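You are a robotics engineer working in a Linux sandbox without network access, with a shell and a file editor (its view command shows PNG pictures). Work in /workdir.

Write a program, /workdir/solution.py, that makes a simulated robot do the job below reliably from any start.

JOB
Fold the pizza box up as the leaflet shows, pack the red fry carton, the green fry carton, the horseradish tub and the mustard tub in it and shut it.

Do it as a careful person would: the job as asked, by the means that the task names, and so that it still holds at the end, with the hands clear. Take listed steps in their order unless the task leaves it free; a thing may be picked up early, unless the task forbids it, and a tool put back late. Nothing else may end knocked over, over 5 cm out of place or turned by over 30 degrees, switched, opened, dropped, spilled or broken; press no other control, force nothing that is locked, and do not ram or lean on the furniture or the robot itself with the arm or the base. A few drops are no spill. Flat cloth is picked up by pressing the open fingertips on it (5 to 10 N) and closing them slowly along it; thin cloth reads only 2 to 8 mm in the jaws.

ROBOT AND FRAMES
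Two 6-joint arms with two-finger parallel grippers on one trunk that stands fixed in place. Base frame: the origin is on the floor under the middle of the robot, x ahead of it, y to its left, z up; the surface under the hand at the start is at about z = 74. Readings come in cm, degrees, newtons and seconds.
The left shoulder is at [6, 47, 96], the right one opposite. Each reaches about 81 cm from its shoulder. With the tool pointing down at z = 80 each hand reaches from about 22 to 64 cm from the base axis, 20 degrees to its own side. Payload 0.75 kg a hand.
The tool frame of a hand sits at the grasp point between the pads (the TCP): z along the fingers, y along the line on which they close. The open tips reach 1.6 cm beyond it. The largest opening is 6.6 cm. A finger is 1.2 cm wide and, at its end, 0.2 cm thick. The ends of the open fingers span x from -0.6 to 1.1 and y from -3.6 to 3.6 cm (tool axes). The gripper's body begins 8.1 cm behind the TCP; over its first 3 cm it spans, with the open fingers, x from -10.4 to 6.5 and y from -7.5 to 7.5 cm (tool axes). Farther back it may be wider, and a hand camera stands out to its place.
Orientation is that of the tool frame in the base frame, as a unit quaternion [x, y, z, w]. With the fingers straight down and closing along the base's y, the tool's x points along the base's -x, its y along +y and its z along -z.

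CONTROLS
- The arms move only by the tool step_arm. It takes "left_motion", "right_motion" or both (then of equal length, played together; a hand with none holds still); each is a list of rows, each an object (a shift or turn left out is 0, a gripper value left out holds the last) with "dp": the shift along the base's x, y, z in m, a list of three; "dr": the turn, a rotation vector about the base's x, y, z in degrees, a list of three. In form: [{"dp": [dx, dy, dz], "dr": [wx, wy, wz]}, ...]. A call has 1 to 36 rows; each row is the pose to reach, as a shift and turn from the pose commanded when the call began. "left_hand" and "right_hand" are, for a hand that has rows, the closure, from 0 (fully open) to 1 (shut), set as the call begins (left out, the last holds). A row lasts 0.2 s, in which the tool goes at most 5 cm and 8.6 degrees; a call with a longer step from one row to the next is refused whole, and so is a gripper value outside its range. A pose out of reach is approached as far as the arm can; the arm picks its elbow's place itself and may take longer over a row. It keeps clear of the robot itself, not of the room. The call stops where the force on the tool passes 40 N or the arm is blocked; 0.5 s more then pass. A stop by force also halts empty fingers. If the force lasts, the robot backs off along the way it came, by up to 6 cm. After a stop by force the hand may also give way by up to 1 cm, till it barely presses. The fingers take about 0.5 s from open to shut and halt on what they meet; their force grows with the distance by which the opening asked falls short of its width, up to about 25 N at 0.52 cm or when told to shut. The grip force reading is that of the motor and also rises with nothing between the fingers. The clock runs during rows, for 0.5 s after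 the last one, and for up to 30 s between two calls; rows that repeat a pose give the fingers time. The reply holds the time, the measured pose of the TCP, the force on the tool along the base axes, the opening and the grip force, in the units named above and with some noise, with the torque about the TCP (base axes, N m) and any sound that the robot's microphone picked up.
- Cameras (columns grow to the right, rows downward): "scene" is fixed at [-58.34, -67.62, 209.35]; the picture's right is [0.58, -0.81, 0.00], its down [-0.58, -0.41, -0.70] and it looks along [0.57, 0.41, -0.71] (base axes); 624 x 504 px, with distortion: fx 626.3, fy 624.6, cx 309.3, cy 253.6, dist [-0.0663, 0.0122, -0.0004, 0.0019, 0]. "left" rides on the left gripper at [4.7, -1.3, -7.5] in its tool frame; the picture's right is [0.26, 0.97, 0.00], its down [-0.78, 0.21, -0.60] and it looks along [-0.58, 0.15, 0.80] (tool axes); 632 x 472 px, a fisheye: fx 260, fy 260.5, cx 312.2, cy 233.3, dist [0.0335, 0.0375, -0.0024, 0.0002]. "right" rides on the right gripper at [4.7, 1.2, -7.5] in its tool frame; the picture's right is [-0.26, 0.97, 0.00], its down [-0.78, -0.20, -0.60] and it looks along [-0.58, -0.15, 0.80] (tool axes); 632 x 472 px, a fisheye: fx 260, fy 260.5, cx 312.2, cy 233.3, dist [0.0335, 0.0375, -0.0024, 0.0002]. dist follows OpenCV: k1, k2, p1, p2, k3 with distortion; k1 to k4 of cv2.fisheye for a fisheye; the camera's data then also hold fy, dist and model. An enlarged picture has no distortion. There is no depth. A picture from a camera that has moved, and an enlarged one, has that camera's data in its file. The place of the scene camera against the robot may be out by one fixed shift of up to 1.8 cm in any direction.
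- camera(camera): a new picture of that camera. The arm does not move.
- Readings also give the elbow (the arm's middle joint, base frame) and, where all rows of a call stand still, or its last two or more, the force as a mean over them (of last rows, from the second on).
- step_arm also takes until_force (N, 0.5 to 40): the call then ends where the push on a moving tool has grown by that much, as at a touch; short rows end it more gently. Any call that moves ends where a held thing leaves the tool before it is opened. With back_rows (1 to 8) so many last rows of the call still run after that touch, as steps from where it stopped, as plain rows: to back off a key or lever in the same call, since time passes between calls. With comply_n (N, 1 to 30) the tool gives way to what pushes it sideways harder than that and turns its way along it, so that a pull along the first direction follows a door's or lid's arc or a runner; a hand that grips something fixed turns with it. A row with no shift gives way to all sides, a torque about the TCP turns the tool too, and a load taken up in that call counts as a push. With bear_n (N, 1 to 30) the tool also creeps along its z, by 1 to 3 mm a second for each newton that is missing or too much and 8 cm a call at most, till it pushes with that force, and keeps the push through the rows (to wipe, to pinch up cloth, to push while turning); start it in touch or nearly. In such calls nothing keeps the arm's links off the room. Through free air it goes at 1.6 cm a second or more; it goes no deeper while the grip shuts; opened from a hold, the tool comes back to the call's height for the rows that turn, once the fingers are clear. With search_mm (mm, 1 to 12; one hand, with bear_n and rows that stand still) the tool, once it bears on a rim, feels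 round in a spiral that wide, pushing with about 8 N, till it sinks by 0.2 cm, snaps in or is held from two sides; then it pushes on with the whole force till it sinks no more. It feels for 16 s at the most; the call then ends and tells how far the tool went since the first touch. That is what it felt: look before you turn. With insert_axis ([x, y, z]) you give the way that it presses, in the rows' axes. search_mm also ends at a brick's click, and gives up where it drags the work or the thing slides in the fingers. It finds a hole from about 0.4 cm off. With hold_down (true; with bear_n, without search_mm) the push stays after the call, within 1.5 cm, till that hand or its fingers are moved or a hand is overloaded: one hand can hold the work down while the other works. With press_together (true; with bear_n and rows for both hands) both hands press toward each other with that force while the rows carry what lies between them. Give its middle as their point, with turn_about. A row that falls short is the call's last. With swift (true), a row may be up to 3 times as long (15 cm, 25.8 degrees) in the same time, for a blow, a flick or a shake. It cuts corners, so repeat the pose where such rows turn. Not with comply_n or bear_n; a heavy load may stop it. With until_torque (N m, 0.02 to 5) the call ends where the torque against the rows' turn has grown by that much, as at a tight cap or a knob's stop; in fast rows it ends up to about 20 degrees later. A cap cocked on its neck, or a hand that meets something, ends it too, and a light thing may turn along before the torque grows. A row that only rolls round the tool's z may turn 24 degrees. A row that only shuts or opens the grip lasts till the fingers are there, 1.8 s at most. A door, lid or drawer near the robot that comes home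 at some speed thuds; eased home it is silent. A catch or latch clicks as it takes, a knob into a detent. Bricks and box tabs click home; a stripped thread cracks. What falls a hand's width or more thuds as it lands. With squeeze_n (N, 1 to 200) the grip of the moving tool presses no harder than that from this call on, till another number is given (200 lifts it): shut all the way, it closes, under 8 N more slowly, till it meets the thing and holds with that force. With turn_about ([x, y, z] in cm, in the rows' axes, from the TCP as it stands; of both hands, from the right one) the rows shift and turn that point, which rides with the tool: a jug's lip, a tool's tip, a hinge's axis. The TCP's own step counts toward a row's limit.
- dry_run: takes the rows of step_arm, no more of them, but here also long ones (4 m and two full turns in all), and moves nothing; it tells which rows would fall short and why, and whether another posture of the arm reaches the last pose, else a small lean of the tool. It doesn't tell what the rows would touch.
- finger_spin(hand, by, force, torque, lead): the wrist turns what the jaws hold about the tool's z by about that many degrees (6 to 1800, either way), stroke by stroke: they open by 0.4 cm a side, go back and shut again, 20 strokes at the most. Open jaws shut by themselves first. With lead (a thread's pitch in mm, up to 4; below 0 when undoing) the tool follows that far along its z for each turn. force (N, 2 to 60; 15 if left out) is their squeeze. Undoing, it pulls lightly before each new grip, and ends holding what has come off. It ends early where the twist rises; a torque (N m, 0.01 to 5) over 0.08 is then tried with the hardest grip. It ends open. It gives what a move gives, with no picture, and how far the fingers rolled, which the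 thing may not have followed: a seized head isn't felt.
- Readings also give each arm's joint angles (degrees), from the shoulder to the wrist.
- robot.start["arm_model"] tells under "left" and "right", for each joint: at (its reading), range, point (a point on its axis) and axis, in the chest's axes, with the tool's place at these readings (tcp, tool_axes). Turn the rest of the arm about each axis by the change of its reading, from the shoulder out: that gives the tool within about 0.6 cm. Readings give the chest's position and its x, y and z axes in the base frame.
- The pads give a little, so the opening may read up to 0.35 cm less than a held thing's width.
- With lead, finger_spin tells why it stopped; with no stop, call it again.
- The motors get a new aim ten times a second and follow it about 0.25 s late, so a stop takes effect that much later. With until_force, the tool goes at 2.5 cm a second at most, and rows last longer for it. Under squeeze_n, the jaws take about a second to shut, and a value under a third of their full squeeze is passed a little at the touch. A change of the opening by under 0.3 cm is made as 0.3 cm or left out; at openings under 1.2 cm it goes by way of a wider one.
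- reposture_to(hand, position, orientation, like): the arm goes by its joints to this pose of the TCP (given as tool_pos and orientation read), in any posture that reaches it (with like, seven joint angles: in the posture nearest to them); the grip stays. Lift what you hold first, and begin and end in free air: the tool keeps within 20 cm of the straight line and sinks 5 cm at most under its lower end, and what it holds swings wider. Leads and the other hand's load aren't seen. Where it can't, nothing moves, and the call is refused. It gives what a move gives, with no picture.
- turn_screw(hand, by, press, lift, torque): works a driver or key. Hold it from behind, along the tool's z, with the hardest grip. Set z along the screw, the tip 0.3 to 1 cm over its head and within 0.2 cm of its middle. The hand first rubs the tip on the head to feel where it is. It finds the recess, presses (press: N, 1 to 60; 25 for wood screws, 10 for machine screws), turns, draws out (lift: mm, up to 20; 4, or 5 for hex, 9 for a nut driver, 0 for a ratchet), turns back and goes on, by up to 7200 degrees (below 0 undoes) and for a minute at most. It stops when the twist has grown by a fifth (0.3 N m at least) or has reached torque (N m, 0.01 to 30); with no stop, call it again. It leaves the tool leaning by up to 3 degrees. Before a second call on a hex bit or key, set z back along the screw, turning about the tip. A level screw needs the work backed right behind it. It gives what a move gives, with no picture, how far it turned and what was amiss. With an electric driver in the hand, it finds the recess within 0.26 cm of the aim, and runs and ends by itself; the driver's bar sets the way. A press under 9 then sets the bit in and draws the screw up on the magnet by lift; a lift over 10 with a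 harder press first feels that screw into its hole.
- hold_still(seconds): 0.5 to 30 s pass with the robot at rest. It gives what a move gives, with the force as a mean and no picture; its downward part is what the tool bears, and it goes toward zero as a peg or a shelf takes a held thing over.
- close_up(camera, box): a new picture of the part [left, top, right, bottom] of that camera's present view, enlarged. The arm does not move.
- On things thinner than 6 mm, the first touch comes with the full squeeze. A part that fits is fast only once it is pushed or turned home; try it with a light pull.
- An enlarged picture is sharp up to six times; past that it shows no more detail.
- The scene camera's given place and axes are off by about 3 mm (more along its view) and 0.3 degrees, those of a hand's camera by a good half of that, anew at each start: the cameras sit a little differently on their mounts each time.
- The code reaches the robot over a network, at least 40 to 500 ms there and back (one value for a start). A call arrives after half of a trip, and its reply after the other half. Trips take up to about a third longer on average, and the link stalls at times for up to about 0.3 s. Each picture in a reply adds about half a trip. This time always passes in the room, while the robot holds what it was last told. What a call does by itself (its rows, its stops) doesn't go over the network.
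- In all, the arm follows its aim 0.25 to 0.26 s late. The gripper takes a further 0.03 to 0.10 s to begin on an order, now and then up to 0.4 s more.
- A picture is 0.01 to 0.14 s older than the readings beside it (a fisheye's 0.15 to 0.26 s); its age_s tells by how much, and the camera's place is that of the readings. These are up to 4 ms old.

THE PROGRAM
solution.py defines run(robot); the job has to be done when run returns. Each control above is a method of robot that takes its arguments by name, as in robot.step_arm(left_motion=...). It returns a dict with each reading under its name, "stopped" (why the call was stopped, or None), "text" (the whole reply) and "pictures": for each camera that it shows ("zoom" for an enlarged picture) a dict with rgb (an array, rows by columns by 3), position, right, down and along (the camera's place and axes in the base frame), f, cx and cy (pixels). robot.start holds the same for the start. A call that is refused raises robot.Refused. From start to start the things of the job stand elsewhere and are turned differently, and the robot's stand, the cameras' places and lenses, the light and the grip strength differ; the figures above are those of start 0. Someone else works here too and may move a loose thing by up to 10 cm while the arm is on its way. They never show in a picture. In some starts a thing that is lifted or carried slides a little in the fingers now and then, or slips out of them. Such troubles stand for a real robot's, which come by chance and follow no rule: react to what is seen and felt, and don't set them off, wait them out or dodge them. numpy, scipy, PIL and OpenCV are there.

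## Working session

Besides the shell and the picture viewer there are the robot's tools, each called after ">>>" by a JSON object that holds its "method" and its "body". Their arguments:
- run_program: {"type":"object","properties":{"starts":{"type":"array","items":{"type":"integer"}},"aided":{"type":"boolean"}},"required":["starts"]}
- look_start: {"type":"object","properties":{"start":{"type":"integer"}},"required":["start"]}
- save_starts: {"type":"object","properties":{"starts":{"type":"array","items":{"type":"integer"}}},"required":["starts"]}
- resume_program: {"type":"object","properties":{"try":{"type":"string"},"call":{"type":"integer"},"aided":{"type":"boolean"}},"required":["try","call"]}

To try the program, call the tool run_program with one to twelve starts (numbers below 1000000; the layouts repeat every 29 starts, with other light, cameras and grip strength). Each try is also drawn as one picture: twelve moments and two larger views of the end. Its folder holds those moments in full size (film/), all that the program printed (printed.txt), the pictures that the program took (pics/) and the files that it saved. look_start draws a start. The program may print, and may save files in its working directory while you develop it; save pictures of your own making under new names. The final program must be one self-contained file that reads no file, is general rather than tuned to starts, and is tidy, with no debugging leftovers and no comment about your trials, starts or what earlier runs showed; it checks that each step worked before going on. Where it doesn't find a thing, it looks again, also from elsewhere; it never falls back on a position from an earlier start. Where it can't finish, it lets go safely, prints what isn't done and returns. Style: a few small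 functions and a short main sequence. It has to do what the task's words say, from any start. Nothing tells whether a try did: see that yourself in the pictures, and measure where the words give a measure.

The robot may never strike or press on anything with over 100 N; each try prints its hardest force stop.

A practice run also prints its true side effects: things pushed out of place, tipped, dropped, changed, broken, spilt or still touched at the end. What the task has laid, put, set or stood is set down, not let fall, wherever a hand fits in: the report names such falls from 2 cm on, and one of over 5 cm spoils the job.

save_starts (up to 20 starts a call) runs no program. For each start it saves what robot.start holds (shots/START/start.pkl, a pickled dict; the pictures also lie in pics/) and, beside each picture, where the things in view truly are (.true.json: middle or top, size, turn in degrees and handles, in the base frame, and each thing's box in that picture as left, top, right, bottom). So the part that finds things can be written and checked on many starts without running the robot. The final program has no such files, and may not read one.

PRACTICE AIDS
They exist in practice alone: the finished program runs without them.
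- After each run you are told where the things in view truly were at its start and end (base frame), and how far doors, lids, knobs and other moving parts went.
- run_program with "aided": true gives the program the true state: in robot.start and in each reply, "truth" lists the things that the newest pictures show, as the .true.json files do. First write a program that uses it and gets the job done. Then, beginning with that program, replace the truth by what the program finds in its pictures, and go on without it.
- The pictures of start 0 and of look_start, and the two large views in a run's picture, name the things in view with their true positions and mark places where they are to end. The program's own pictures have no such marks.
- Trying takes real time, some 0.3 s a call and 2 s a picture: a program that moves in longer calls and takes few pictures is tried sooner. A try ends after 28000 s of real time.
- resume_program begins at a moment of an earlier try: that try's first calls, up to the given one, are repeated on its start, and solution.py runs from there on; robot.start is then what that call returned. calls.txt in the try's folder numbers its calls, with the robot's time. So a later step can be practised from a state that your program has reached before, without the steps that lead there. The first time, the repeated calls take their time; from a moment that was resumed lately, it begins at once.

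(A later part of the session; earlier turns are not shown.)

```bash
cd /workdir/s; cat d_cam.py d_fit.py e_move.py
```

```text
# ---------------------------------------------------------------- pictures

def camera_pose(picture):
    return pose(picture['position'], Rotation.from_matrix(np.array([picture['right'], picture['down'], picture['along']]).T).as_matrix())


def project(picture, eye, points):
    """The pixels of points, seen from the camera pose eye."""
    x, y, z = np.moveaxis(carry(inv(eye), points), -1, 0)
    k = picture.get('dist')
    if picture.get('model') == 'fisheye':
        r = np.hypot(x, y) + 1e-9
        angle = np.arctan2(r, z)
        scale = angle * np.polyval([*k[::-1], 1], angle ** 2) / r
        u, v = x * scale, y * scale
    else:
        u, v = x / np.maximum(z, 1e-3), y / np.maximum(z, 1e-3)
        if k is not None:
            r2 = u * u + v * v
            scale = np.polyval([k[4], k[1], k[0], 1], r2)
            u, v = u * scale + 2 * k[2] * u * v + k[3] * (r2 + 2 * u * u), v * scale + k[2] * (r2 + 2 * v * v) + 2 * k[3] * u * v
    return np.stack([picture['cx'] + picture['f'] * u, picture['cy'] + picture.get('fy', picture['f']) * v], -1)


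def ramp(values, low, high):
    return np.clip((values - low) / (high - low), 0, 1)


def grid(middle=(52, 3), half=(40, 69), step=0.5, height=0.0):
    """Points over the table, x along the rows and y along the columns."""
    x, y = np.meshgrid(*[np.arange(m - h, m + h, step) for m, h in zip(middle, half)], indexing='ij')
    return np.dstack([x, y, np.full_like(x, TABLE + height)])


def sampled(image, pixels):
    pixels = np.asarray(pixels, np.float32)
    return cv2.remap(image, pixels[..., 0], pixels[..., 1], cv2.INTER_LINEAR) if pixels.size else pixels[..., 0]


class View:
    """A picture in colours relative to the table's grey, with the parts that the arms hide marked."""

    def __init__(self, rig, picture, arm=None):
        self.picture, self.arm, self.q = picture, arm, arm and arm.q.copy()
        self.aim(rig)
        logs = np.log(cv2.GaussianBlur(picture['rgb'].astype(np.float32), (0, 0), 0.7) + 3)
        self.seen = self.unhidden(rig)
        if arm not in rig.greys:
            rig.greys[arm] = self.grey(logs)
        red, green, blue = np.moveaxis(logs - rig.greys[arm], -1, 0)
        self.warmth, self.redness, self.light, self.known = red - blue, red - green, green, {}

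    def aim(self, rig):
        self.eye = self.arm.eye(self.q) if self.arm else nudge(camera_pose(self.picture), rig.scene_error)

    def pixels(self, points):
        return project(self.picture, self.eye, points)

    def unhidden(self, rig):
        seen = np.ones(self.picture['rgb'].shape[:2], np.float32)
        if self.arm:
            cv2.circle(seen, (int(self.picture['cx']), int(self.picture['cy'])), 500, 0, 2 * int(500 - 1.2 * self.picture['f']))
        for arm in rig.arms:
            spheres = arm.spheres(arm.q)[:FINGERS] if arm is self.arm else arm.body()
            local = carry(inv(self.eye), spheres[:, :3])
            for pixel, radius, point in zip(self.pixels(spheres[:, :3]), spheres[:, 3], local):
                distance = np.linalg.norm(point)
                if point[2] > 0.2 * distance:
                    cv2.circle(seen, tuple(pixel.astype(int).tolist()), int(self.picture['f'] * (radius + 0.1 + distance / 150) / distance), 0, -1)
        return seen

    def grey(self, logs):
        """The table's colour: that of the coolest of the well lit parts before the robot."""
        pixels = self.pixels(grid((47, 9), (20, 45), 1))
        colours = sampled(logs, pixels)[sampled(self.seen, pixels) > 0.9]
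        colours = colours[colours[:, 1] > np.percentile(colours[:, 1], 60) - 0.45]
        warmth = colours[:, 0] - colours[:, 2]
        return np.median(colours[np.abs(warmth - np.percentile(warmth, 20)) < 0.07], 0).astype(np.float32)

    def evidence(self, name):
        """From -1 (something else) over 0 (not known) to 1 (the named thing)."""
        if name in self.known:
            return self.known[name]
        warmth, redness, light = self.warmth, self.redness, self.light
        value = {'box': lambda: (2 * ramp(warmth, 0.1, 0.36) - 0.7) * ramp(light, -1.3, -0.9) - 0.3,
                 'table': lambda: 2 * ramp(np.abs(warmth), 0.22, 0.14) * ramp(np.abs(redness - warmth / 2), 0.08, 0.05)
                 * ramp(light, -0.75, -0.55) * ramp(light, 0.5, 0.35) - 1,
                 'pale': lambda: ramp(light, 0.05, 0.3) * ramp(np.abs(warmth), 0.4, 0.25),
                 'fries': lambda: 2 * ramp(warmth + light / 2, 0.55, 0.72) * ramp(redness, 0.8, 0.6) - 1,
                 'rim': lambda: ramp(redness, 0.55, 0.85) - ramp(redness, -0.15, -0.4),
                 'horseradish tub': lambda: 2.5 * np.clip(light - warmth / 2, -1, 1),
                 'mustard tub': lambda: 2 * ramp(warmth - 2 * redness, 0.2, 0.45) * ramp(warmth, 0.2, 0.4) - 1}[name]()
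        return self.known.setdefault(name, value * self.seen)

    def covered(self, outlines):
        """The pixels within any of the outlines, at half size."""
        mask = np.zeros(self.seen[::2, ::2].shape, np.uint8)
        for outline in outlines:
            cv2.fillPoly(mask, [np.clip(outline * 4, -1e5, 1e5).astype(np.int32)], 1, shift=3)
        return mask


def plan_view(views, name, points):
    """The evidence for a thing at a grid of points, as a mean over the views in which steep ones count most."""
    total, weight = 0, 1e-3
    for view in views:
        pixels, rays = view.pixels(points), view.eye[:3, 3] - points
        steep = (rays[..., 2] / np.linalg.norm(rays, axis=2)) ** 3
        total, weight = total + steep * sampled(view.evidence(name), pixels), weight + steep * sampled(view.seen, pixels)
    return total / weight


def search(image, points, outlines, yaws, gate=1):
    """The score and the place at which flat outlines best stand out from their surroundings in a plan view."""
    step = points[1, 0, 0] - points[0, 0, 0]
    half = int((max(np.linalg.norm(outline, axis=1).max() for outline in outlines) + 2) / step)
    found = []
    for yaw in yaws:
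        inside = np.zeros((8 * half + 4, 8 * half + 4), np.float32)
        for outline in outlines:
            cv2.fillPoly(inside, [np.round(4 * (outline @ turn(Z * yaw)[1::-1, :2].T / step + half) + 1.5).astype(np.int32)], 1)
        inside = cv2.resize(inside, None, fx=0.25, fy=0.25, interpolation=cv2.INTER_AREA)
        ring = cv2.dilate(inside, cv2.getStructuringElement(cv2.MORPH_ELLIPSE, (2 * int(1.5 / step) + 1,) * 2)) - inside
        scores = cv2.filter2D(image, -1, (inside / inside.sum() - ring / ring.sum()) / 2) * gate
        best = np.unravel_index(scores.argmax(), scores.shape)
        found.append((scores[best], (*points[best][:2], yaw)))
    return max(found)


def discs(image, step):
    """How well a disc of a tub's size stands out at each point of a plan view, by its face and by its rim."""
    half = int(4.55 / step)
    offsets = np.mgrid[-half:half + 1, -half:half + 1] * step
    radius = np.hypot(*offsets) + 1e-6
    face, beyond = (ramp(edge - radius, -step / 2, step / 2) for edge in (2.55, 4.05))
    ring, rim = beyond - face, np.exp(-((radius - 2.55) / 0.3) ** 2)
    slopes = np.array(np.gradient(cv2.GaussianBlur(image, (0, 0), 0.2 / step), step))
    slopes /= np.maximum(np.hypot(*slopes), 0.5)
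    rimmed = -sum(cv2.filter2D(slope, -1, rim * offset / radius) for slope, offset in zip(slopes, offsets)) / rim.sum()
    return rimmed / 2 + cv2.filter2D(image, -1, face / face.sum() - ring / ring.sum()) / 4


def spot(views, name, points):
    """The score and the place of a thing to pack whose top is in the plane of the points."""
    step = points[1, 0, 0] - points[0, 0, 0]
    if KINDS[name] is TUB:
        scores = discs(plan_view(views, name, points), step)
        return scores.max(), (*points.reshape(-1, 3)[scores.argmax(), :2], 0)
    rim = cv2.blur(plan_view(views, 'rim', points), (int(8 / step),) * 2)
    fries, gate = plan_view(views, 'fries', points), ramp(rim if 'red' in name else -rim, 0, 0.02)
    yaw = search(fries, points, [FRIES], range(0, 180, 10), gate)[1][2]
    return search(fries, points, [FRIES], range(yaw - 6, yaw + 7, 2), gate)


# ---------------------------------------------------------------- keeping track of the box

ARM_DOUBT = np.array([1, 1, 1, 3, 3, 4, .7, .7, .5, .15, .15, .15, .17, .17, .17])
SCENE_DOUBT = np.array([1, 1, 1, .3, .3, .3])
ANY = 140


class Contour:
    """The box's outline as a view should show it, and the edges that the view does show within reach of it."""

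    def __init__(self, box, view, reach):
        points, outward, normals = box.rim()
        origin, ways = view.eye[:3, 3], np.cross(outward, normals)
        across = np.cross(ways, points - origin)
        across *= (np.sign((across * outward).sum(1)) / np.linalg.norm(across, axis=1))[:, None]
        face = np.sign((across * normals).sum(1))[:, None] * CARD / 2
        points = points + face * normals
        free = np.isinf(box.depth(origin, points + 0.3 * across)) & np.isinf(box.depth(origin, points + 0.7 * across))
        pixels = view.pixels(points)
        free &= sampled(view.seen, pixels[None])[0] > 0.9
        self.view, self.index, self.face, pixels = view, np.flatnonzero(free), face[free], pixels[free]
        along, out = (view.pixels(points[free] + 0.01 * way[free]) - pixels for way in (ways, across))
        normal = along[:, ::-1] * (1, -1) / np.linalg.norm(along, axis=1)[:, None]
        scale = 100 * (normal * out).sum(1)[:, None]
        self.gauge = normal / scale
        offsets = np.linspace(-1, 1, 41)
        lines = pixels[:, None] + (normal * scale)[:, None] * reach * offsets[:, None]
        window = (normal * np.sign(scale) * np.maximum(3, 0.25 * np.abs(scale)))[:, None]
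        steps = sum(s * sampled(view.evidence('box'), lines - s * part * window) for s in SIGNS for part in (0.2, 0.5, 1)) / 3
        best = np.arange(len(pixels)), (steps - 0.1 * offsets ** 2).argmax(1)
        self.found, self.edges = steps[best] > 0.9, lines[best]

    def misses(self, rim):
        """How far each edge found lies from the outline."""
        pixels = self.view.pixels(rim[0][self.index] + self.face * rim[2][self.index])
        return ((pixels - self.edges) * self.gauge).sum(1)[self.found]


def fit(rig, views, reaches, place=(0, 0, 0), angles={}, arms=0.0, scene=0.0):
    """Lays the box's outline on its edges in the views by adjusting what is in doubt; gives each view's share that matches."""
    parts = [rig.box.place, list(rig.box.angles.values()), rig.arms[0].error, rig.arms[1].error, rig.scene_error]
    looking = [arms * ARM_DOUBT * any(view.arm is arm for view in views) for arm in rig.arms]
    doubt = np.r_[place, [angles.get(name, 0) for name in CREASES], looking[0], looking[1], scene * SCENE_DOUBT]
    change = np.zeros(np.count_nonzero(doubt))

    def adjust(change):
        values = np.concatenate(parts)
        values[doubt > 0] += change * doubt[doubt > 0]
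        where, folds, rig.arms[0].error, rig.arms[1].error, rig.scene_error = np.split(values, np.cumsum([len(part) for part in parts[:-1]]))
        rig.box = Box(where, zip(CREASES, folds))
        for view in views:
            view.aim(rig)
        return rig.box.rim()

    def residuals(change, scale):
        rim = adjust(change)
        misses = np.concatenate([contour.misses(rim) for contour in contours])
        return np.r_[np.sign(misses) * np.sqrt(np.log1p((misses / scale) ** 2)) / 2, change]

    rim = adjust(change)
    for reach in reaches:
        contours = [Contour(rig.box, view, reach) for view in views]
        change = least_squares(residuals, change, args=(reach / 4,), max_nfev=6).x
        rim = adjust(change)
    return np.array([(np.abs(contour.misses(rim)) < 0.2).sum() / (len(contour.index) + 10) for contour in contours])


def close_view(rig, points, margin):
    """An enlarged scene picture of the given points."""
    eye = nudge(camera_pose(rig.scene), rig.scene_error)
    pixels = project(rig.scene, eye, points)
    margin *= rig.scene['f'] / np.linalg.norm(points.mean(0) - eye[:3, 3])
    size = np.array(rig.scene['rgb'].shape[1::-1])
    corners = np.r_[np.clip(pixels.min(0) - margin, 0, size - 60), np.clip(pixels.max(0) + margin, 60, size)]
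    return View(rig, rig.robot.close_up(camera='scene', box=corners.astype(int).tolist())['pictures']['zoom'])


def hand_view(rig, arm):
    return View(rig, rig.look(arm.name), arm)


def cover(box, view):
    """The evidence for card within the box's outline, less that against it, in square centimetres."""
    pixels = view.pixels(box.rim()[0])
    inside = view.covered([pixels[RIM_PANEL == k] for k in range(len(PANELS))])
    return (inside * view.evidence('box')[::2, ::2]).sum() * (2 * np.linalg.norm(box.floor[:3, 3] - view.eye[:3, 3]) / view.picture['f']) ** 2


def edges(box, view, moved):
    """How well a view shows the edges of the given panels, leaving out those that fall on other edges."""
    points, outward, normals = box.rim()
    origin, own = view.eye[:3, 3], np.isin(RIM_PANEL, moved)
    distance = np.linalg.norm(points - origin, axis=1)
    rays = (points - origin) / distance[:, None]
    across = np.cross(np.cross(outward, normals), rays)[own]
    lines = view.pixels(points[own, None] + (across / np.linalg.norm(across, axis=1)[:, None])[:, None] * np.linspace(-0.45, 0.45, 10)[:, None])
    telling = (box.depth(origin, points[own]) > 1 - 0.5 / distance[own]) & (sampled(view.seen, lines).min(1) > 0.9) \
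        & (cKDTree(rays[~own]).query(rays[own])[0] * distance[own] > 0.6)
    light = sampled(view.light, lines)
    return (ramp(np.abs(light[:, 3:] - light[:, :-3]).max(1), 0.1, 0.35) - 0.5)[telling].sum()


def scan(rig, views, name, doubt=ANY):
    """Tries a crease at all angles within the doubt; tells whether it was far from where it was thought to be."""
    def score(step):
        box = rig.box.bent({name: thought + step})
        return sum(edges(box, view, moved) + cover(box, view) / 5 for view in views) - min(3, abs(step) / 4)

    thought, lowest = rig.box.angles[name], -45 if 'ear' in name[0] else -5
    frames = zip(rig.box.frames.values(), rig.box.bent({name: thought + 9}).frames.values())
    moved = [k for k, (A, B) in enumerate(frames) if not np.allclose(A, B)]
    best = max((step for step in range(-doubt, doubt + 1, 4) if lowest < thought + step < 110 or not step), key=score)
    rig.box = rig.box.bent({name: thought + best})
    return abs(best) > 9


def match(rig, views, changed, doubt=1):
    """Fits the box and the hands' errors in their present postures; gives the share of the outline that matches."""
    for view in views:
        if view.arm:
            view.arm.error = view.arm.learnt
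    angles = {**dict.fromkeys(('back', 'lid', 'flap'), 3 * (rig.box.angles['back'] > 10)), **dict.fromkeys(changed, 7)}
    shares = fit(rig, views, (2.5 * doubt, 1.5, 0.8, 0.4), doubt * np.array([1, 1, 3]), angles=angles, arms=0.35)
    return (shares.max() + shares[0]) / 2


def seek(rig, views, was, loose):
    """Searches round the place where the box was, in case it has been moved, and tries its loose creases anew."""
    views = [close_view(rig, was.points(), 15), *views[1:]]
    places = (Box(was.place + step, was.angles) for step in product(range(-12, 13, 2), range(-12, 13, 2), (-18, 0, 18)))
    rig.box = max(places, key=lambda box: cover(box, views[0]))
    fit(rig, views[:1], (4, 2), (2, 2, 8))
    match(rig, views, loose)
    return match(rig, views, [name for name in loose if scan(rig, views, name)])


def track(rig, views, expect, doubt):
    rig.box = was = rig.box.bent(expect)
    share = match(rig, views, expect)
    if doubt and any([scan(rig, views, name, doubt) for name in expect]):
        share = match(rig, views, expect)
    if share < 0.63:
        near, errors = rig.box, [arm.error for arm in rig.arms]
        loose = [name for name in ('front', 'top', 'inner', 'back', 'lid', 'flap') if name in expect or 10 < was.angles[name] < 80]
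        found = seek(rig, views, was, loose)
        if found > share + 0.07:
            return found
        rig.box, (rig.arms[0].error, rig.arms[1].error) = near, errors
    return share


def observe(rig, expect={}, eyes=(), doubt=ANY):
    """Looks at the box after its creases were to go to the expected angles, which they may miss by the doubt."""
    views = [close_view(rig, np.r_[rig.box.points(), rig.box.bent(expect).points()], 5)] + [hand_view(rig, arm) for arm in eyes]
    track(rig, views, expect, doubt)
    return rig.box


# ---------------------------------------------------------------- choosing postures and getting there

PLATFORM = np.array([16.8, 86])  # x of its front and z of its top, with the margin that the robot keeps
MAST = np.array([(8, 0, z) for z in range(84, 140, 3)], float)


def clutter(rig, skip=None):
    return np.concatenate([rig.fixed] + [carry(T, TOPS[name]) for name, T in rig.items.items() if name != skip])


def around(rig, skip=None):
    return np.r_[rig.box.points() if rig.box else np.zeros((0, 3)), clutter(rig, skip)]


def room(rig, arm, q, things, width=None, first=0, alone=False):
    """The least distance of the arm's spheres, from the given one on, to table, things and the other arm."""
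    own = arm.spheres(q, width)
    part = own[first:]
    platform = np.hypot(*np.maximum(part[:, :3:2] - arm.error[6:9:2] - PLATFORM, 0).T)
    least = (np.min([part[:, 2] - TABLE, platform, cdist(part[:, :3], np.r_[things, MAST]).min(1)], 0) - part[:, 3]).min()
    if alone:
        return least
    other = rig.other(arm).spheres()
    return min(least, (cdist(own[:, :3], other[:, :3]) - own[:, 3:] - other[:, 3]).min() - 1)


def trial(arm, poses):
    """The joint readings at a row of poses, or None where the arm cannot follow it with ease."""
    readings = [arm.solve(poses[0], margin=5)]
    for A, B in zip(poses, poses[1:]):
        q, d = readings[-1], gap(A, B)
        n = 1 + int(max(np.linalg.norm(d[:3]) / 15, np.linalg.norm(d[3:]) / 9))
        for k in range(1, n + 1):
            if q is not None:
                last, q = q, arm.solve(nudge(A, d * k / n), q, 5)
                if q is not None and np.abs(q - last).max() > 45:
                    return None
        readings.append(q)
    return None if readings[-1] is None else np.array(readings)


def choose(rig, arms, options, poses, things, cost=lambda *option: 0, alone=False):
    """The arm and option whose poses are in reach, with room around the hand, and at the least cost."""
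    found = []
    for arm, option in product(arms, options):
        readings = trial(arm, poses(*option))
        if readings is not None:
            stretch = max(0, 50 - readings[:, 2].min()) / 10 + max(0, 25 - np.abs(readings[:, 4]).min()) / 5 \
                + max(0, np.abs(readings[:, 5]).max() - 145) / 8
            found.append((cost(*option) + stretch + np.abs(readings[0] - arm.goal).max() / 200, arm, option, readings))
    best = None
    for price, arm, option, readings in sorted(found, key=lambda entry: entry[0]):
        if best is None or price < best[0]:
            least = min(room(rig, arm, q, things, OPEN, FINGERS, alone) for q in readings)
            price += 3 * max(0, 2 - least)
            if least > 0 and (best is None or price < best[0]):
                best = price, arm, option
    if best is None:
        raise Failed('no posture reaches the work')
    return best[1:]


def joint_path(arm, stops):
    path = []
    for a, b in zip(stops, stops[1:]):
        marks = [arm.tool(a + (b - a) * share) for share in np.linspace(0, 1, 7)]
        steps = np.array([gap(A, B) for A, B in zip(marks, marks[1:])])
        n = int(np.ceil(6 * max(np.linalg.norm(steps[:, :3], axis=1).max() / 3.5, np.linalg.norm(steps[:, 3:], axis=1).max() / 7.2, 0.01)))
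        path += [a + (b - a) * k / n for k in range(1, n + 1)]
    return path


def travel(rig, arm, T, grip=None):
    """Goes through free air to T, lifting or drawing in on the way as far as is needed."""
    if arm.adrift:
        rig.resume(arm)
    here, there = arm.tool(arm.goal), arm.solve(T)
    if there is None:
        raise Failed(f'the {arm.name} arm cannot reach {T[:3, 3].round()}')
    width, things = max(arm.width, grip or 0), around(rig)
    wanted = min(2.5, room(rig, arm, arm.goal, things, width), room(rig, arm, there, things, width)) - 0.3
    best = None
    for up, over, inward in sorted(product((0, 4, 9, 16), (0, 4, 9, 16), (0, 10, 20)), key=sum):
        stops = [arm.solve(shifted(A, Z * lift + inward * unit((arm.shoulder - A[:3, 3]) * (1, 1, 0))), near)
                 for A, lift, near in ((here, up, arm.goal), (T, over, there))]
        if all(q is not None for q in stops):
            path = joint_path(arm, [arm.goal, *stops, there])
            least = min(room(rig, arm, q, things, width) for q in path)
            if best is None or least > best[0]:
                best = least, path
            if least > wanted:
                break
    if best is None or best[0] < min(0, wanted):
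        raise Failed(f'the {arm.name} arm has no free way')
    if not rig.play({arm: [(q, np.zeros(3)) for q in best[1]]}, {arm: grip} if width == grip else {}):
        raise Failed(f'the {arm.name} arm was stopped on its way')
    if grip is not None and grip < width:
        rig.move(arm, [T], grip=grip)


def approach(rig, arm, hover, grip, look=None, far=np.inf):
    """Goes to a pose over the work, looks at the work from there and corrects the pose, unless it proves too far off.
    Play in a joint can make full corrections swing to and fro, so the later ones are halved."""
    for share in (1, 1, 0.5, 0.5, 0.3):
        travel(rig, arm, hover(), grip)
        if np.linalg.norm(gap(arm.tool(arm.goal), arm.tool())[:3]) > 2.5:
            raise Failed(f'the {arm.name} hand is caught')
        error = arm.error
        if look:
            look()
        else:
            observe(rig, eyes=[arm])
        arm.error = error + share * (arm.error - error)
        off = np.linalg.norm(gap(arm.tool(arm.goal), hover())[:3])
        if off > far:
            return False
        if off < 1:
            rig.settle(arm, hover())
            return True
    raise Failed('the work does not stay in its place')


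def lift_off(rig, *arms):
    rig.play({arm: arm.plan([shifted(arm.tool(), height * Z) for height in (0.3, 3)]) for arm in arms})


def park(rig, arm, ahead=27, aside=38):
    T = pose((ahead, -aside * arm.sign, TABLE + 22), np.diag([-1.0, 1, -1]))
    if np.linalg.norm(gap(arm.tool(arm.goal), T)) > 5:
        travel(rig, arm, T, OPEN)


def withdraw(rig):
    """Opens both hands, draws them back from what they touch and parks them."""
    rig.held = None
    for arm in rig.arms:
        T = arm.tool()
        for shift in (3 * Z - 5 * T[:3, 2], 3 * Z, -3 * T[:3, 2]):
            with suppress(Failed, rig.robot.Refused):
                rig.move(arm, [T, T, T, shifted(T, shift)], speed=1.5, grip=OPEN, squeeze_n=200)
                break
    for arm in 2 * rig.arms:
        with suppress(Failed, rig.robot.Refused):
            park(rig, arm)
```

```bash
cd /workdir/s; cat e_survey.py g_pack.py h_main.py i_run.py
```

```text
# ---------------------------------------------------------------- finding everything

LEAFLET = np.array([(x - 1.5, y, min(2.2 * x, 4.5 * (20 - x))) for x in np.arange(0, 20, 0.8) for y in range(-21, 22, 2)])


def find_blank(rig, views):
    """Searches for the flat blank either way round and keeps the one whose outline the views bear out."""
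    image, outlines, found = plan_view(views, 'box', grid()), [np.array(panel[3]) for panel in PANELS.values()], []
    for first in (-90, 90):
        rig.box, rig.scene_error, rig.arms[0].error, rig.arms[1].error = (
            Box(search(image, grid(), outlines, range(first, first + 180, 6))[1]), np.zeros(6), np.zeros(15), np.zeros(15))
        share = fit(rig, views, (4, 3, 2, 1.2, 0.7, 0.4), (3, 3, 6), arms=1, scene=1).mean()
        found.append((share, rig.box, rig.scene_error, rig.arms[0].error, rig.arms[1].error))
    share, rig.box, rig.scene_error, rig.arms[0].error, rig.arms[1].error = max(found, key=lambda entry: entry[0])
    return share > 0.6


def calibrate(rig, views):
    """Looks at the blank from several postures, to learn how arms and cameras differ from their readings."""
    x, y = min(rig.box.place[0] - 6, 38), carry(rig.box.floor, 8 * Y)[1]
    for ahead, aside, up, tilt, yaw in ((0, 17, 12, 0, 65), (1, 15, 10, 30, 0), (3, 18, 11, 0, 100)):
        for arm in rig.arms:
            axes = turn(arm.sign * np.array([tilt, 0, yaw])) @ np.diag([-1.0, 1, -1])
            across = np.clip(y + 2 - arm.sign * aside - arm.shoulder[1], -43, 43)
            travel(rig, arm, pose((x + ahead, arm.shoulder[1] + across, TABLE + up), axes))
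            rig.wait(0.5)
            views.append(hand_view(rig, arm))
    views += overview(rig)
    views.append(close_view(rig, rig.box.points(), 3))
    return fit(rig, views, (2, 1.2, 0.7, 0.4, 0.3), (1, 1, 2), arms=1, scene=1)


def overview(rig, lookout=(27, 38)):
    """Views of the whole table, with the hands out of the way."""
    for arm in rig.arms:
        park(rig, arm, *lookout)
    halves = [close_view(rig, grid((52, 25 * s), (25, 25), 10).reshape(-1, 3), 12) for s in SIGNS]
    return halves + [hand_view(rig, arm) for arm in rig.arms]


def find(rig, name, views, *area):
    """Notes where a thing is, if the views show it in the given area."""
    kind, was = KINDS[name], rig.items.get(name, np.eye(4))
    score, (x, y, yaw) = spot(views, name, grid(*area, height=kind.height))
    found = score > kind.score * (1 if len(views) == 1 else 1.27)
    if found:
        yaw0 = np.degrees(np.arctan2(was[1, 0], was[0, 0]))
        inside = np.abs(carry(inv(rig.box.floor), (x, y, TABLE))[:2]).max() < 9
        rig.items[name] = standing(x, y, yaw0 + ((yaw - yaw0 + 90) % 180 - 90) * (kind is CARTON), CARD * inside)
    say('find', name, round(score, 2), np.array([x, y, yaw]))
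    return found


def find_anywhere(rig, name):
    for lookout in ((27, 38), (40, 45), (38, 18)):
        if find(rig, name, overview(rig, lookout)):
            return
    raise Failed(f'the {name} is not to be seen')


def locate(rig, name, arm):
    """Looks for a thing from the hand that is over it, and further afield if it is not there."""
    views, middle = [hand_view(rig, arm)], rig.items[name][:2, 3]
    if not find(rig, name, views, middle, (10, 10), 0.2):
        views.append(close_view(rig, rig.items[name][None, :3, 3], 20))
        if not find(rig, name, views, middle, (20, 20), 0.4):
            find_anywhere(rig, name)


def chart(rig, views):
    """Notes the table's near edge, and all else that stands about as points to keep clear of."""
    points = grid(step=1)
    table, pale = (plan_view(views, name, points) for name in ('table', 'pale'))
    blank, things = (cKDTree(known[:, :2]).query(points[..., :2])[0] for known in (rig.box.points(), clutter(rig)))
    unknown = (blank > 1.5) & (things > 3.5)
    rows = np.array([row[35:-15][clear[35:-15]].mean() for row, clear in zip(table[:30], unknown)])
    rig.edge = points[np.argmax(rows[4:] + rows[3:-1] - rows[1:-3] - rows[:-4]) + 2, 0, 0] - 0.5
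    taken = (cv2.blur(table, (3, 3)) < -0.5) & unknown & (points[..., 0] > rig.edge + 2)
    foot = np.array(both([(1.5, -21), (1.5, 21)]))
    leaflet = carry(standing(*search(pale, points, [foot], range(-24, 25, 2), (points[..., 0] > 50) & (np.abs(points[..., 1]) < 30))[1]), LEAFLET)
    rig.fixed = np.r_[leaflet, points[taken & (cv2.blur(pale, (3, 3)) < 0.3)][::2] + 3 * Z]
    rig.barred = np.r_[leaflet, points[taken | (points[..., 0] < rig.edge + 1)]][:, :2]


def survey(rig):
    views = [View(rig, rig.scene)] + [View(rig, rig.robot.start['pictures'][arm.name], arm) for arm in rig.arms]
    for _ in range(3):
        if find_blank(rig, views):
            shares = calibrate(rig, views)
            say('shares', shares, [a.error for a in rig.arms], rig.scene_error, rig.box.place)
            if np.median(shares) > 0.6:
                break
        views = overview(rig)
    else:
        raise Failed('the flat box is not to be seen')
    for arm in rig.arms:
        arm.learnt = arm.error
    for name in KINDS:
        if not find(rig, name, views):
            find_anywhere(rig, name)
    chart(rig, views)


# ---------------------------------------------------------------- moving the things

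REACH = 57


def reach(arm, T):
    return np.linalg.norm((T[:3, 3] - arm.shoulder)[:2])


def nearer(rig, T):
    return min(rig.arms, key=lambda arm: reach(arm, T))


def handy(rig, name):
    """Whether a thing can be taken from above, being neither too far off nor too near the robot's platform."""
    T = rig.items[name]
    return reach(nearer(rig, T), T) < REACH and T[0, 3] > KINDS[name].nearest


def gripping(T, spin, lean, flip):
    return T @ leaning(0.45 * Z, spin, lean, flip)


def carrying(rig, arm, name, A, B):
    """The lowest way from the grip A to over the grip B that keeps the load and the hand clear of everything."""
    things, load = around(rig, name), carry(inv(A) @ rig.items[name], np.r_[TOPS[name], TOPS[name] * (1, 1, 0)])
    tree, card = cKDTree(things), cKDTree(rig.box.points())
    for height, part, bulge, share in product(np.arange(3, 24, 2.5), (0.75, 0.5), (0, 5, -5, 9), (0.5, 0.2, 0.8)):
        up = shifted(A, height * Z)
        middle = nudge(up, gap(A, B) * (part, part, 0, share, share, share) + (bulge, 0, 0, 0, 0, 0))
        stops = [shifted(A, 3 * Z), up, middle, shifted(B, min(height, 10) * Z)]
        way = [nudge(P, gap(P, Q) * k / 7) for P, Q in zip(stops, stops[1:]) for k in range(8)]
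        if all(card.query(carry(T, load))[0].min() > 0.5 for T in way[:8]) and all(tree.query(carry(T, load))[0].min() > 1.8 for T in way[7:]):
            readings = [arm.solve(T) for T in way]
            if all(q is not None for q in readings) and all(room(rig, arm, q, things) > 0 for q in readings[7:]):
                return stops
    raise Failed(f'there is no free way for the {name}')


def slipped(rig, arm, name, grasp):
    """How far a thing has slid sideways in the fingers from the given frame in the tool."""
    middle = carry(arm.tool() @ grasp, KINDS[name].height * Z)
    score, place = spot([hand_view(rig, arm)], name, grid(middle[:2], (9, 9), 0.15, middle[2] - TABLE))
    slip, across = np.r_[place[:2] - middle[:2], 0], unit(np.cross(arm.tool()[:3, 1], Z))
    say('slipped', name, round(score, 2), slip, slip @ across)
    return across * (slip @ across) * (score > 0.6 and 0.5 < abs(slip @ across) < 2.5)


def set_down(rig, arm, T):
    rig.move(arm, [shifted(T, 1.5 * Z), (T, -Z)], speed=1.2, rest=2)
    return arm.tool()[2, 3] < T[2, 3] + 1.8


def deliver(rig, arm, name, way, start, end):
    """Carries what was taken at the grip start to the grip end, or back if it does not go down there; tells whether it arrived."""
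    with suppress(Failed, rig.robot.Refused):
        if rig.move(arm, way, speed=2, spin=5, rest=1) and arm.width > 2:
            tell(rig, 'over', arm.width)
            rig.settle(arm, way[-1])
            if np.linalg.norm(end[:3, 3] - rig.box.floor[:3, 3]) < 9:
                observe(rig, eyes=[arm])
            end = shifted(end, -slipped(rig, arm, name, inv(start) @ rig.items[name]))
            rig.settle(arm, shifted(end, (way[-1][2, 3] - end[2, 3]) * Z))
            if set_down(rig, arm, end):
                return arm.width > 2
    if arm.width > 2:
        nearest = np.argmin([np.linalg.norm(gap(T, arm.tool())[:3]) for T in way])
        rig.move(arm, way[nearest::-1], speed=2, spin=5)
        set_down(rig, arm, start)
    return False


def transfer(rig, name, goal):
    """Takes a thing from above and sets it down at the frame goal."""
    kind, arm, things = KINDS[name], nearer(rig, rig.items[name]), around(rig, name)

    def ends(spin, end, lean, flip):
        return gripping(rig.items[name], spin, lean, flip), gripping(goal, end, lean, flip)

    def poses(*option):
        A, B = ends(*option)
        return [A, shifted(A, 8 * Z), shifted(B, 8 * Z), B]

    def cost(spin, end, lean, flip):
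        A, B = ends(spin, end, lean, flip)
        return lean / 15 + abs(gap(A, B)[5]) / 300 + 2 * max(0, 2 - cdist(carry(A, [(0.3, 3.8, 1), (0.3, -3.8, 1)]), things).min())

    park(rig, rig.other(arm))
    _, option = choose(rig, [arm], list(product(kind.turns, (0, 180), (0, 10, 20, 30), SIGNS)), poses, things, cost)
    if not approach(rig, arm, lambda: shifted(ends(*option)[0], 5 * Z), OPEN, lambda: locate(rig, name, arm), 3):
        return
    start, end = ends(*option)
    way = carrying(rig, arm, name, start, end)
    say('transfer', name, option, way[2][:3, 3])
    rig.move(arm, [shifted(start, 2.5 * Z), start], speed=1.2, rest=1)
    rig.move(arm, [start], grip=0, squeeze_n=10, rest=6)
    tell(rig, 'gripped', arm.width)
    if abs(arm.width - kind.width + 0.2) < 0.5 and deliver(rig, arm, name, way, start, end):
        rig.items[name] = goal
    T = arm.tool(arm.goal)
    rig.move(arm, [T, T, T, T, shifted(T, 7 * Z)], grip=kind.width + 0.8, squeeze_n=200, speed=1.5)
    locate(rig, name, arm)
    tell(rig, 'set down')


def work_area(rig):
    """Points on the table that the blank on its way to be folded and the fingers at its ends will take up."""
    flat, goal = Box((0, 0, 0)).points() - TABLE * Z, standing(*station(rig, 'walls'))
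    swept = [carry(nudge(rig.box.floor, gap(rig.box.floor, goal) * share), flat) for share in np.linspace(0, 1, 7)]
    return np.concatenate([*swept, carry(goal, np.r_[filled(both([(3, -25), (3, -20)])), filled(both([(3, 36), (3, 41.5)]))])])[:, :2]


def open_lid(rig):
    """The points on the table that the lid will overhang once the box stands ready for packing."""
    lid = Box(station(rig, 'packing'), {'back': 34, 'flap': 63, ('wing', 1): 95, ('wing', -1): 95}).points()
    return lid[lid[:, 2] > TABLE + 7, :2]


def covered(rig, name):
    """Whether the open lid will be in the way of taking a thing."""
    T, lid = rig.items[name], open_lid(rig)
    return cdist(T[None, :2, 3], lid).min() < 7.8 or cdist(carry(T, TOPS[name])[:, :2], lid).min() < 1.2


def free_spot(rig, name, area, sliding):
    """The best place for a thing on its side of the table, near and easy to take it from, and whether that is clear of the area."""
    T, lid = rig.items[name], open_lid(rig)
    things, needed = cKDTree(np.r_[clutter(rig, name)[:, :2], rig.barred]), cKDTree(np.r_[area, lid])
    shifts = np.array(list(product(range(-30, 36), range(-50, 51))))
    places = T[:2, 3] + shifts
    distance = np.linalg.norm(places - nearer(rig, T).shoulder[:2], axis=1)
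    ease = np.min([cdist(places, lid).min(1) - 8.3, REACH - 0.5 - distance, distance - 21, places[:, 0] - KINDS[name].nearest - 0.8,
                   60 - np.abs(places[:, 1]), things.query(places)[0] - 2.5], 0)
    shifts, ease, found = shifts[ease > 0], ease[ease > 0], []
    for yaw in (0,) if sliding or KINDS[name] is TUB else range(-90, 90, 10):
        turned = pose(T[:3, 3], turn(Z * yaw) @ T[:3, :3])
        apart, clear = (tree.query(carry(turned, TOPS[name])[:, :2] + shifts[:, None])[0].min(1) for tree in (things, needed))
        price = np.linalg.norm(shifts, axis=1) / 12 + abs(yaw) / 200 - np.minimum(ease, 2.5) / 2 - np.minimum(np.minimum(apart, clear), 2.75) \
            + 10 * (clear < 1.1) + 20 * (apart < 0.75)
        found.append((price.min(), shifted(turned, (*shifts[price.argmin()], 0))))
    price, spot = min(found, key=lambda entry: entry[0])
    return spot, price < 5


def make_room(rig, name, area):
    """Carries a thing to a free spot, or for want of one to where the other hand can take it. What is not handy is slid in stages."""
    arm = nearer(rig, rig.items[name])
    if handy(rig, name):
        goal, free = free_spot(rig, name, area, False)
        if not free and rig.box.angles['back'] < 10:
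            goal = standing(max(28, rig.edge + 5), 1.5 * arm.sign, 0, CARD)
        say('room', name, rig.items[name][:2, 3], goal[:2, 3])
        return transfer(rig, name, goal)
    spots = [x * X + KINDS[name].height * Z for x in ((0, 3, -3) if KINDS[name] is CARTON else (0,))]
    park(rig, rig.other(arm))
    for _ in range(5):
        step = gap(rig.items[name], free_spot(rig, name, area, True)[0])
        goal = nudge(rig.items[name], step * min(1, (7 if reach(arm, rig.items[name]) > 69 else 12) / np.linalg.norm(step)))
        say('room', name, rig.items[name][:2, 3], goal[:2, 3])
        if slide(rig, {arm: spots}, lambda: rig.items[name], goal, 2.5, 3, lambda: locate(rig, name, arm)):
            rig.items[name] = goal
            locate(rig, name, arm)
        if handy(rig, name):
            return


def clear_away(rig, name):
    """Sees to it that a thing is not in the way of the folding, nor under the open lid."""
    def clear():
        return cdist(carry(rig.items[name], TOPS[name])[:, :2], area).min() > 0.7 and not covered(rig, name)

    area = work_area(rig)
    for _ in range(2):
        if not clear():
            make_room(rig, name, area)
    return clear()


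def shove(rig, name, to):
    """Pushes a carton along the box's floor till its middle is at y = to."""
    start = carry(inv(rig.box.floor), rig.items[name][:3, 3])

    def at(lean, flip, y, height=1.0):
        return rig.box.floor @ leaning(np.array([start[0], y - 3.3, height]), 270, lean, flip)

    arm = rig.front
    park(rig, rig.other(arm))
    _, option = choose(rig, [arm], list(product((10, 15, 5, 20), SIGNS)), lambda *o: [at(*o, start[1] - 1, 7), at(*o, start[1] - 1), at(*o, to)],
                       around(rig), lambda lean, flip: abs(lean - 10) / 10)
    say('shove', option)
    approach(rig, arm, lambda: at(*option, start[1] - 1, 5), OPEN)
    rig.move(arm, [at(*option, start[1] - 1), at(*option, to)], speed=0.8, rest=2)
    rig.move(arm, [at(*option, to - 0.7), at(*option, to - 0.7, 7)], speed=1.5)
    rig.items[name] = shifted(rig.items[name], along_axes(rig.box.floor, Y * (to - start[1])))
    observe(rig, eyes=[arm])
    locate(rig, name, arm)
    tell(rig, 'shoved')


BERTHS = {  # name: (x, y, yaw) where it is set down in the box, and the y at which it is to end
    'red fry carton': (0, 3.5, 0, 6.3), 'green fry carton': (0, -0.9, 0, 0.9),
    'horseradish tub': (-3.7, -4.9, 90, -4.9), 'mustard tub': (3.7, -4.9, 90, -4.9)}


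def pack(rig, name):
    """Sets a thing in the box and pushes it home."""
    x, y, yaw, home = BERTHS[name]

    def off():
        T = inv(rig.box.floor) @ rig.items[name]
        return np.r_[T[:2, 3] - (x, home), T[1, 0] * (KINDS[name] is CARTON)]

    if KINDS[name] is TUB or np.any(np.abs(off()) > (2.2, 4, 0.4)):
        inside = rig.items[name][2, 3] > TABLE
        if not inside and (covered(rig, name) or not handy(rig, name)):
            rig.station = station(rig, 'lid' if covered(rig, name) else 'packing')
            drag(rig)
            make_room(rig, name, np.r_[rig.box.points(), Box(station(rig, 'packing'), rig.box.angles).points()][:, :2])
        rig.station = station(rig, 'packing')
        drag(rig)
        transfer(rig, name, rig.box.floor @ pose((x, y, CARD), turn(Z * yaw)))
    if KINDS[name] is TUB:
        return np.all(np.abs(off()) < (2.2, 1.2, 1))
    if np.all(np.abs(off()) < (2.2, 4, 0.4)) and (off()[1] < -0.5 or abs(off()[2]) > 0.15):
        shove(rig, name, home)
    return np.all(np.abs(off()) < (2.2, 4, 0.15)) and off()[1] > -0.9


# ---------------------------------------------------------------- the job

def ensure(rig, step, *arguments):
    """Does a step until it is seen or felt to have worked."""
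    trouble = 'it did not come right'
    for _ in range(5):
        try:
            done = step(rig, *arguments)
            tell(rig, 'DONE' if done else 'NOT DONE', step.__name__, arguments[-1])
            if done:
                return
        except (Failed, rig.robot.Refused) as error:
            trouble = error
            tell(rig, 'TROUBLE', repr(error)[:150], traced(error))
            withdraw(rig)
            observe(rig, {name: angle for name, angle in rig.box.angles.items() if abs(angle) > 10}, rig.arms, 0)
    raise Failed(trouble)


def steps(rig):
    """The leaflet's folds in their order, the packing and the shutting."""
    front, back = rig.front, rig.other(rig.front)
    return [*[(clear_away, name) for name in KINDS],
            *[(raise_side, front, ('side', s)) for s in (-front.sign, front.sign)],
            *[(fold_ear, front, ('front ear', s)) for s in (-front.sign, front.sign)],
            (raise_front, front, 'front'), (roll_front, front, 'inner'),
            *[(push_ear, back, ('back ear', s)) for s in (back.sign, -back.sign)],
            (raise_lid, back, 'back'),
            *[(fold_wing, back, ('wing', s)) for s in (back.sign, -back.sign)],
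            (fold_flap, back, 'flap'),
            *[(pack, name) for name in KINDS],
            (shut, back, 'lid')]


def run(robot):
    rig, left = Rig(robot), None
    try:
        survey(rig)
        rig.front, rig.station = nearer(rig, rig.box.floor @ pose(-40 * Y)), station(rig, 'walls')
        left = steps(rig)
        while left:
            ensure(rig, *left[0])
            left.pop(0)
    except (Failed, robot.Refused) as error:
        print(f'Stopped: {error}. Not done:', ', '.join(f'{step[0].__name__} {step[-1]}' for step in left) if left else 'the whole job')
    withdraw(rig)
```

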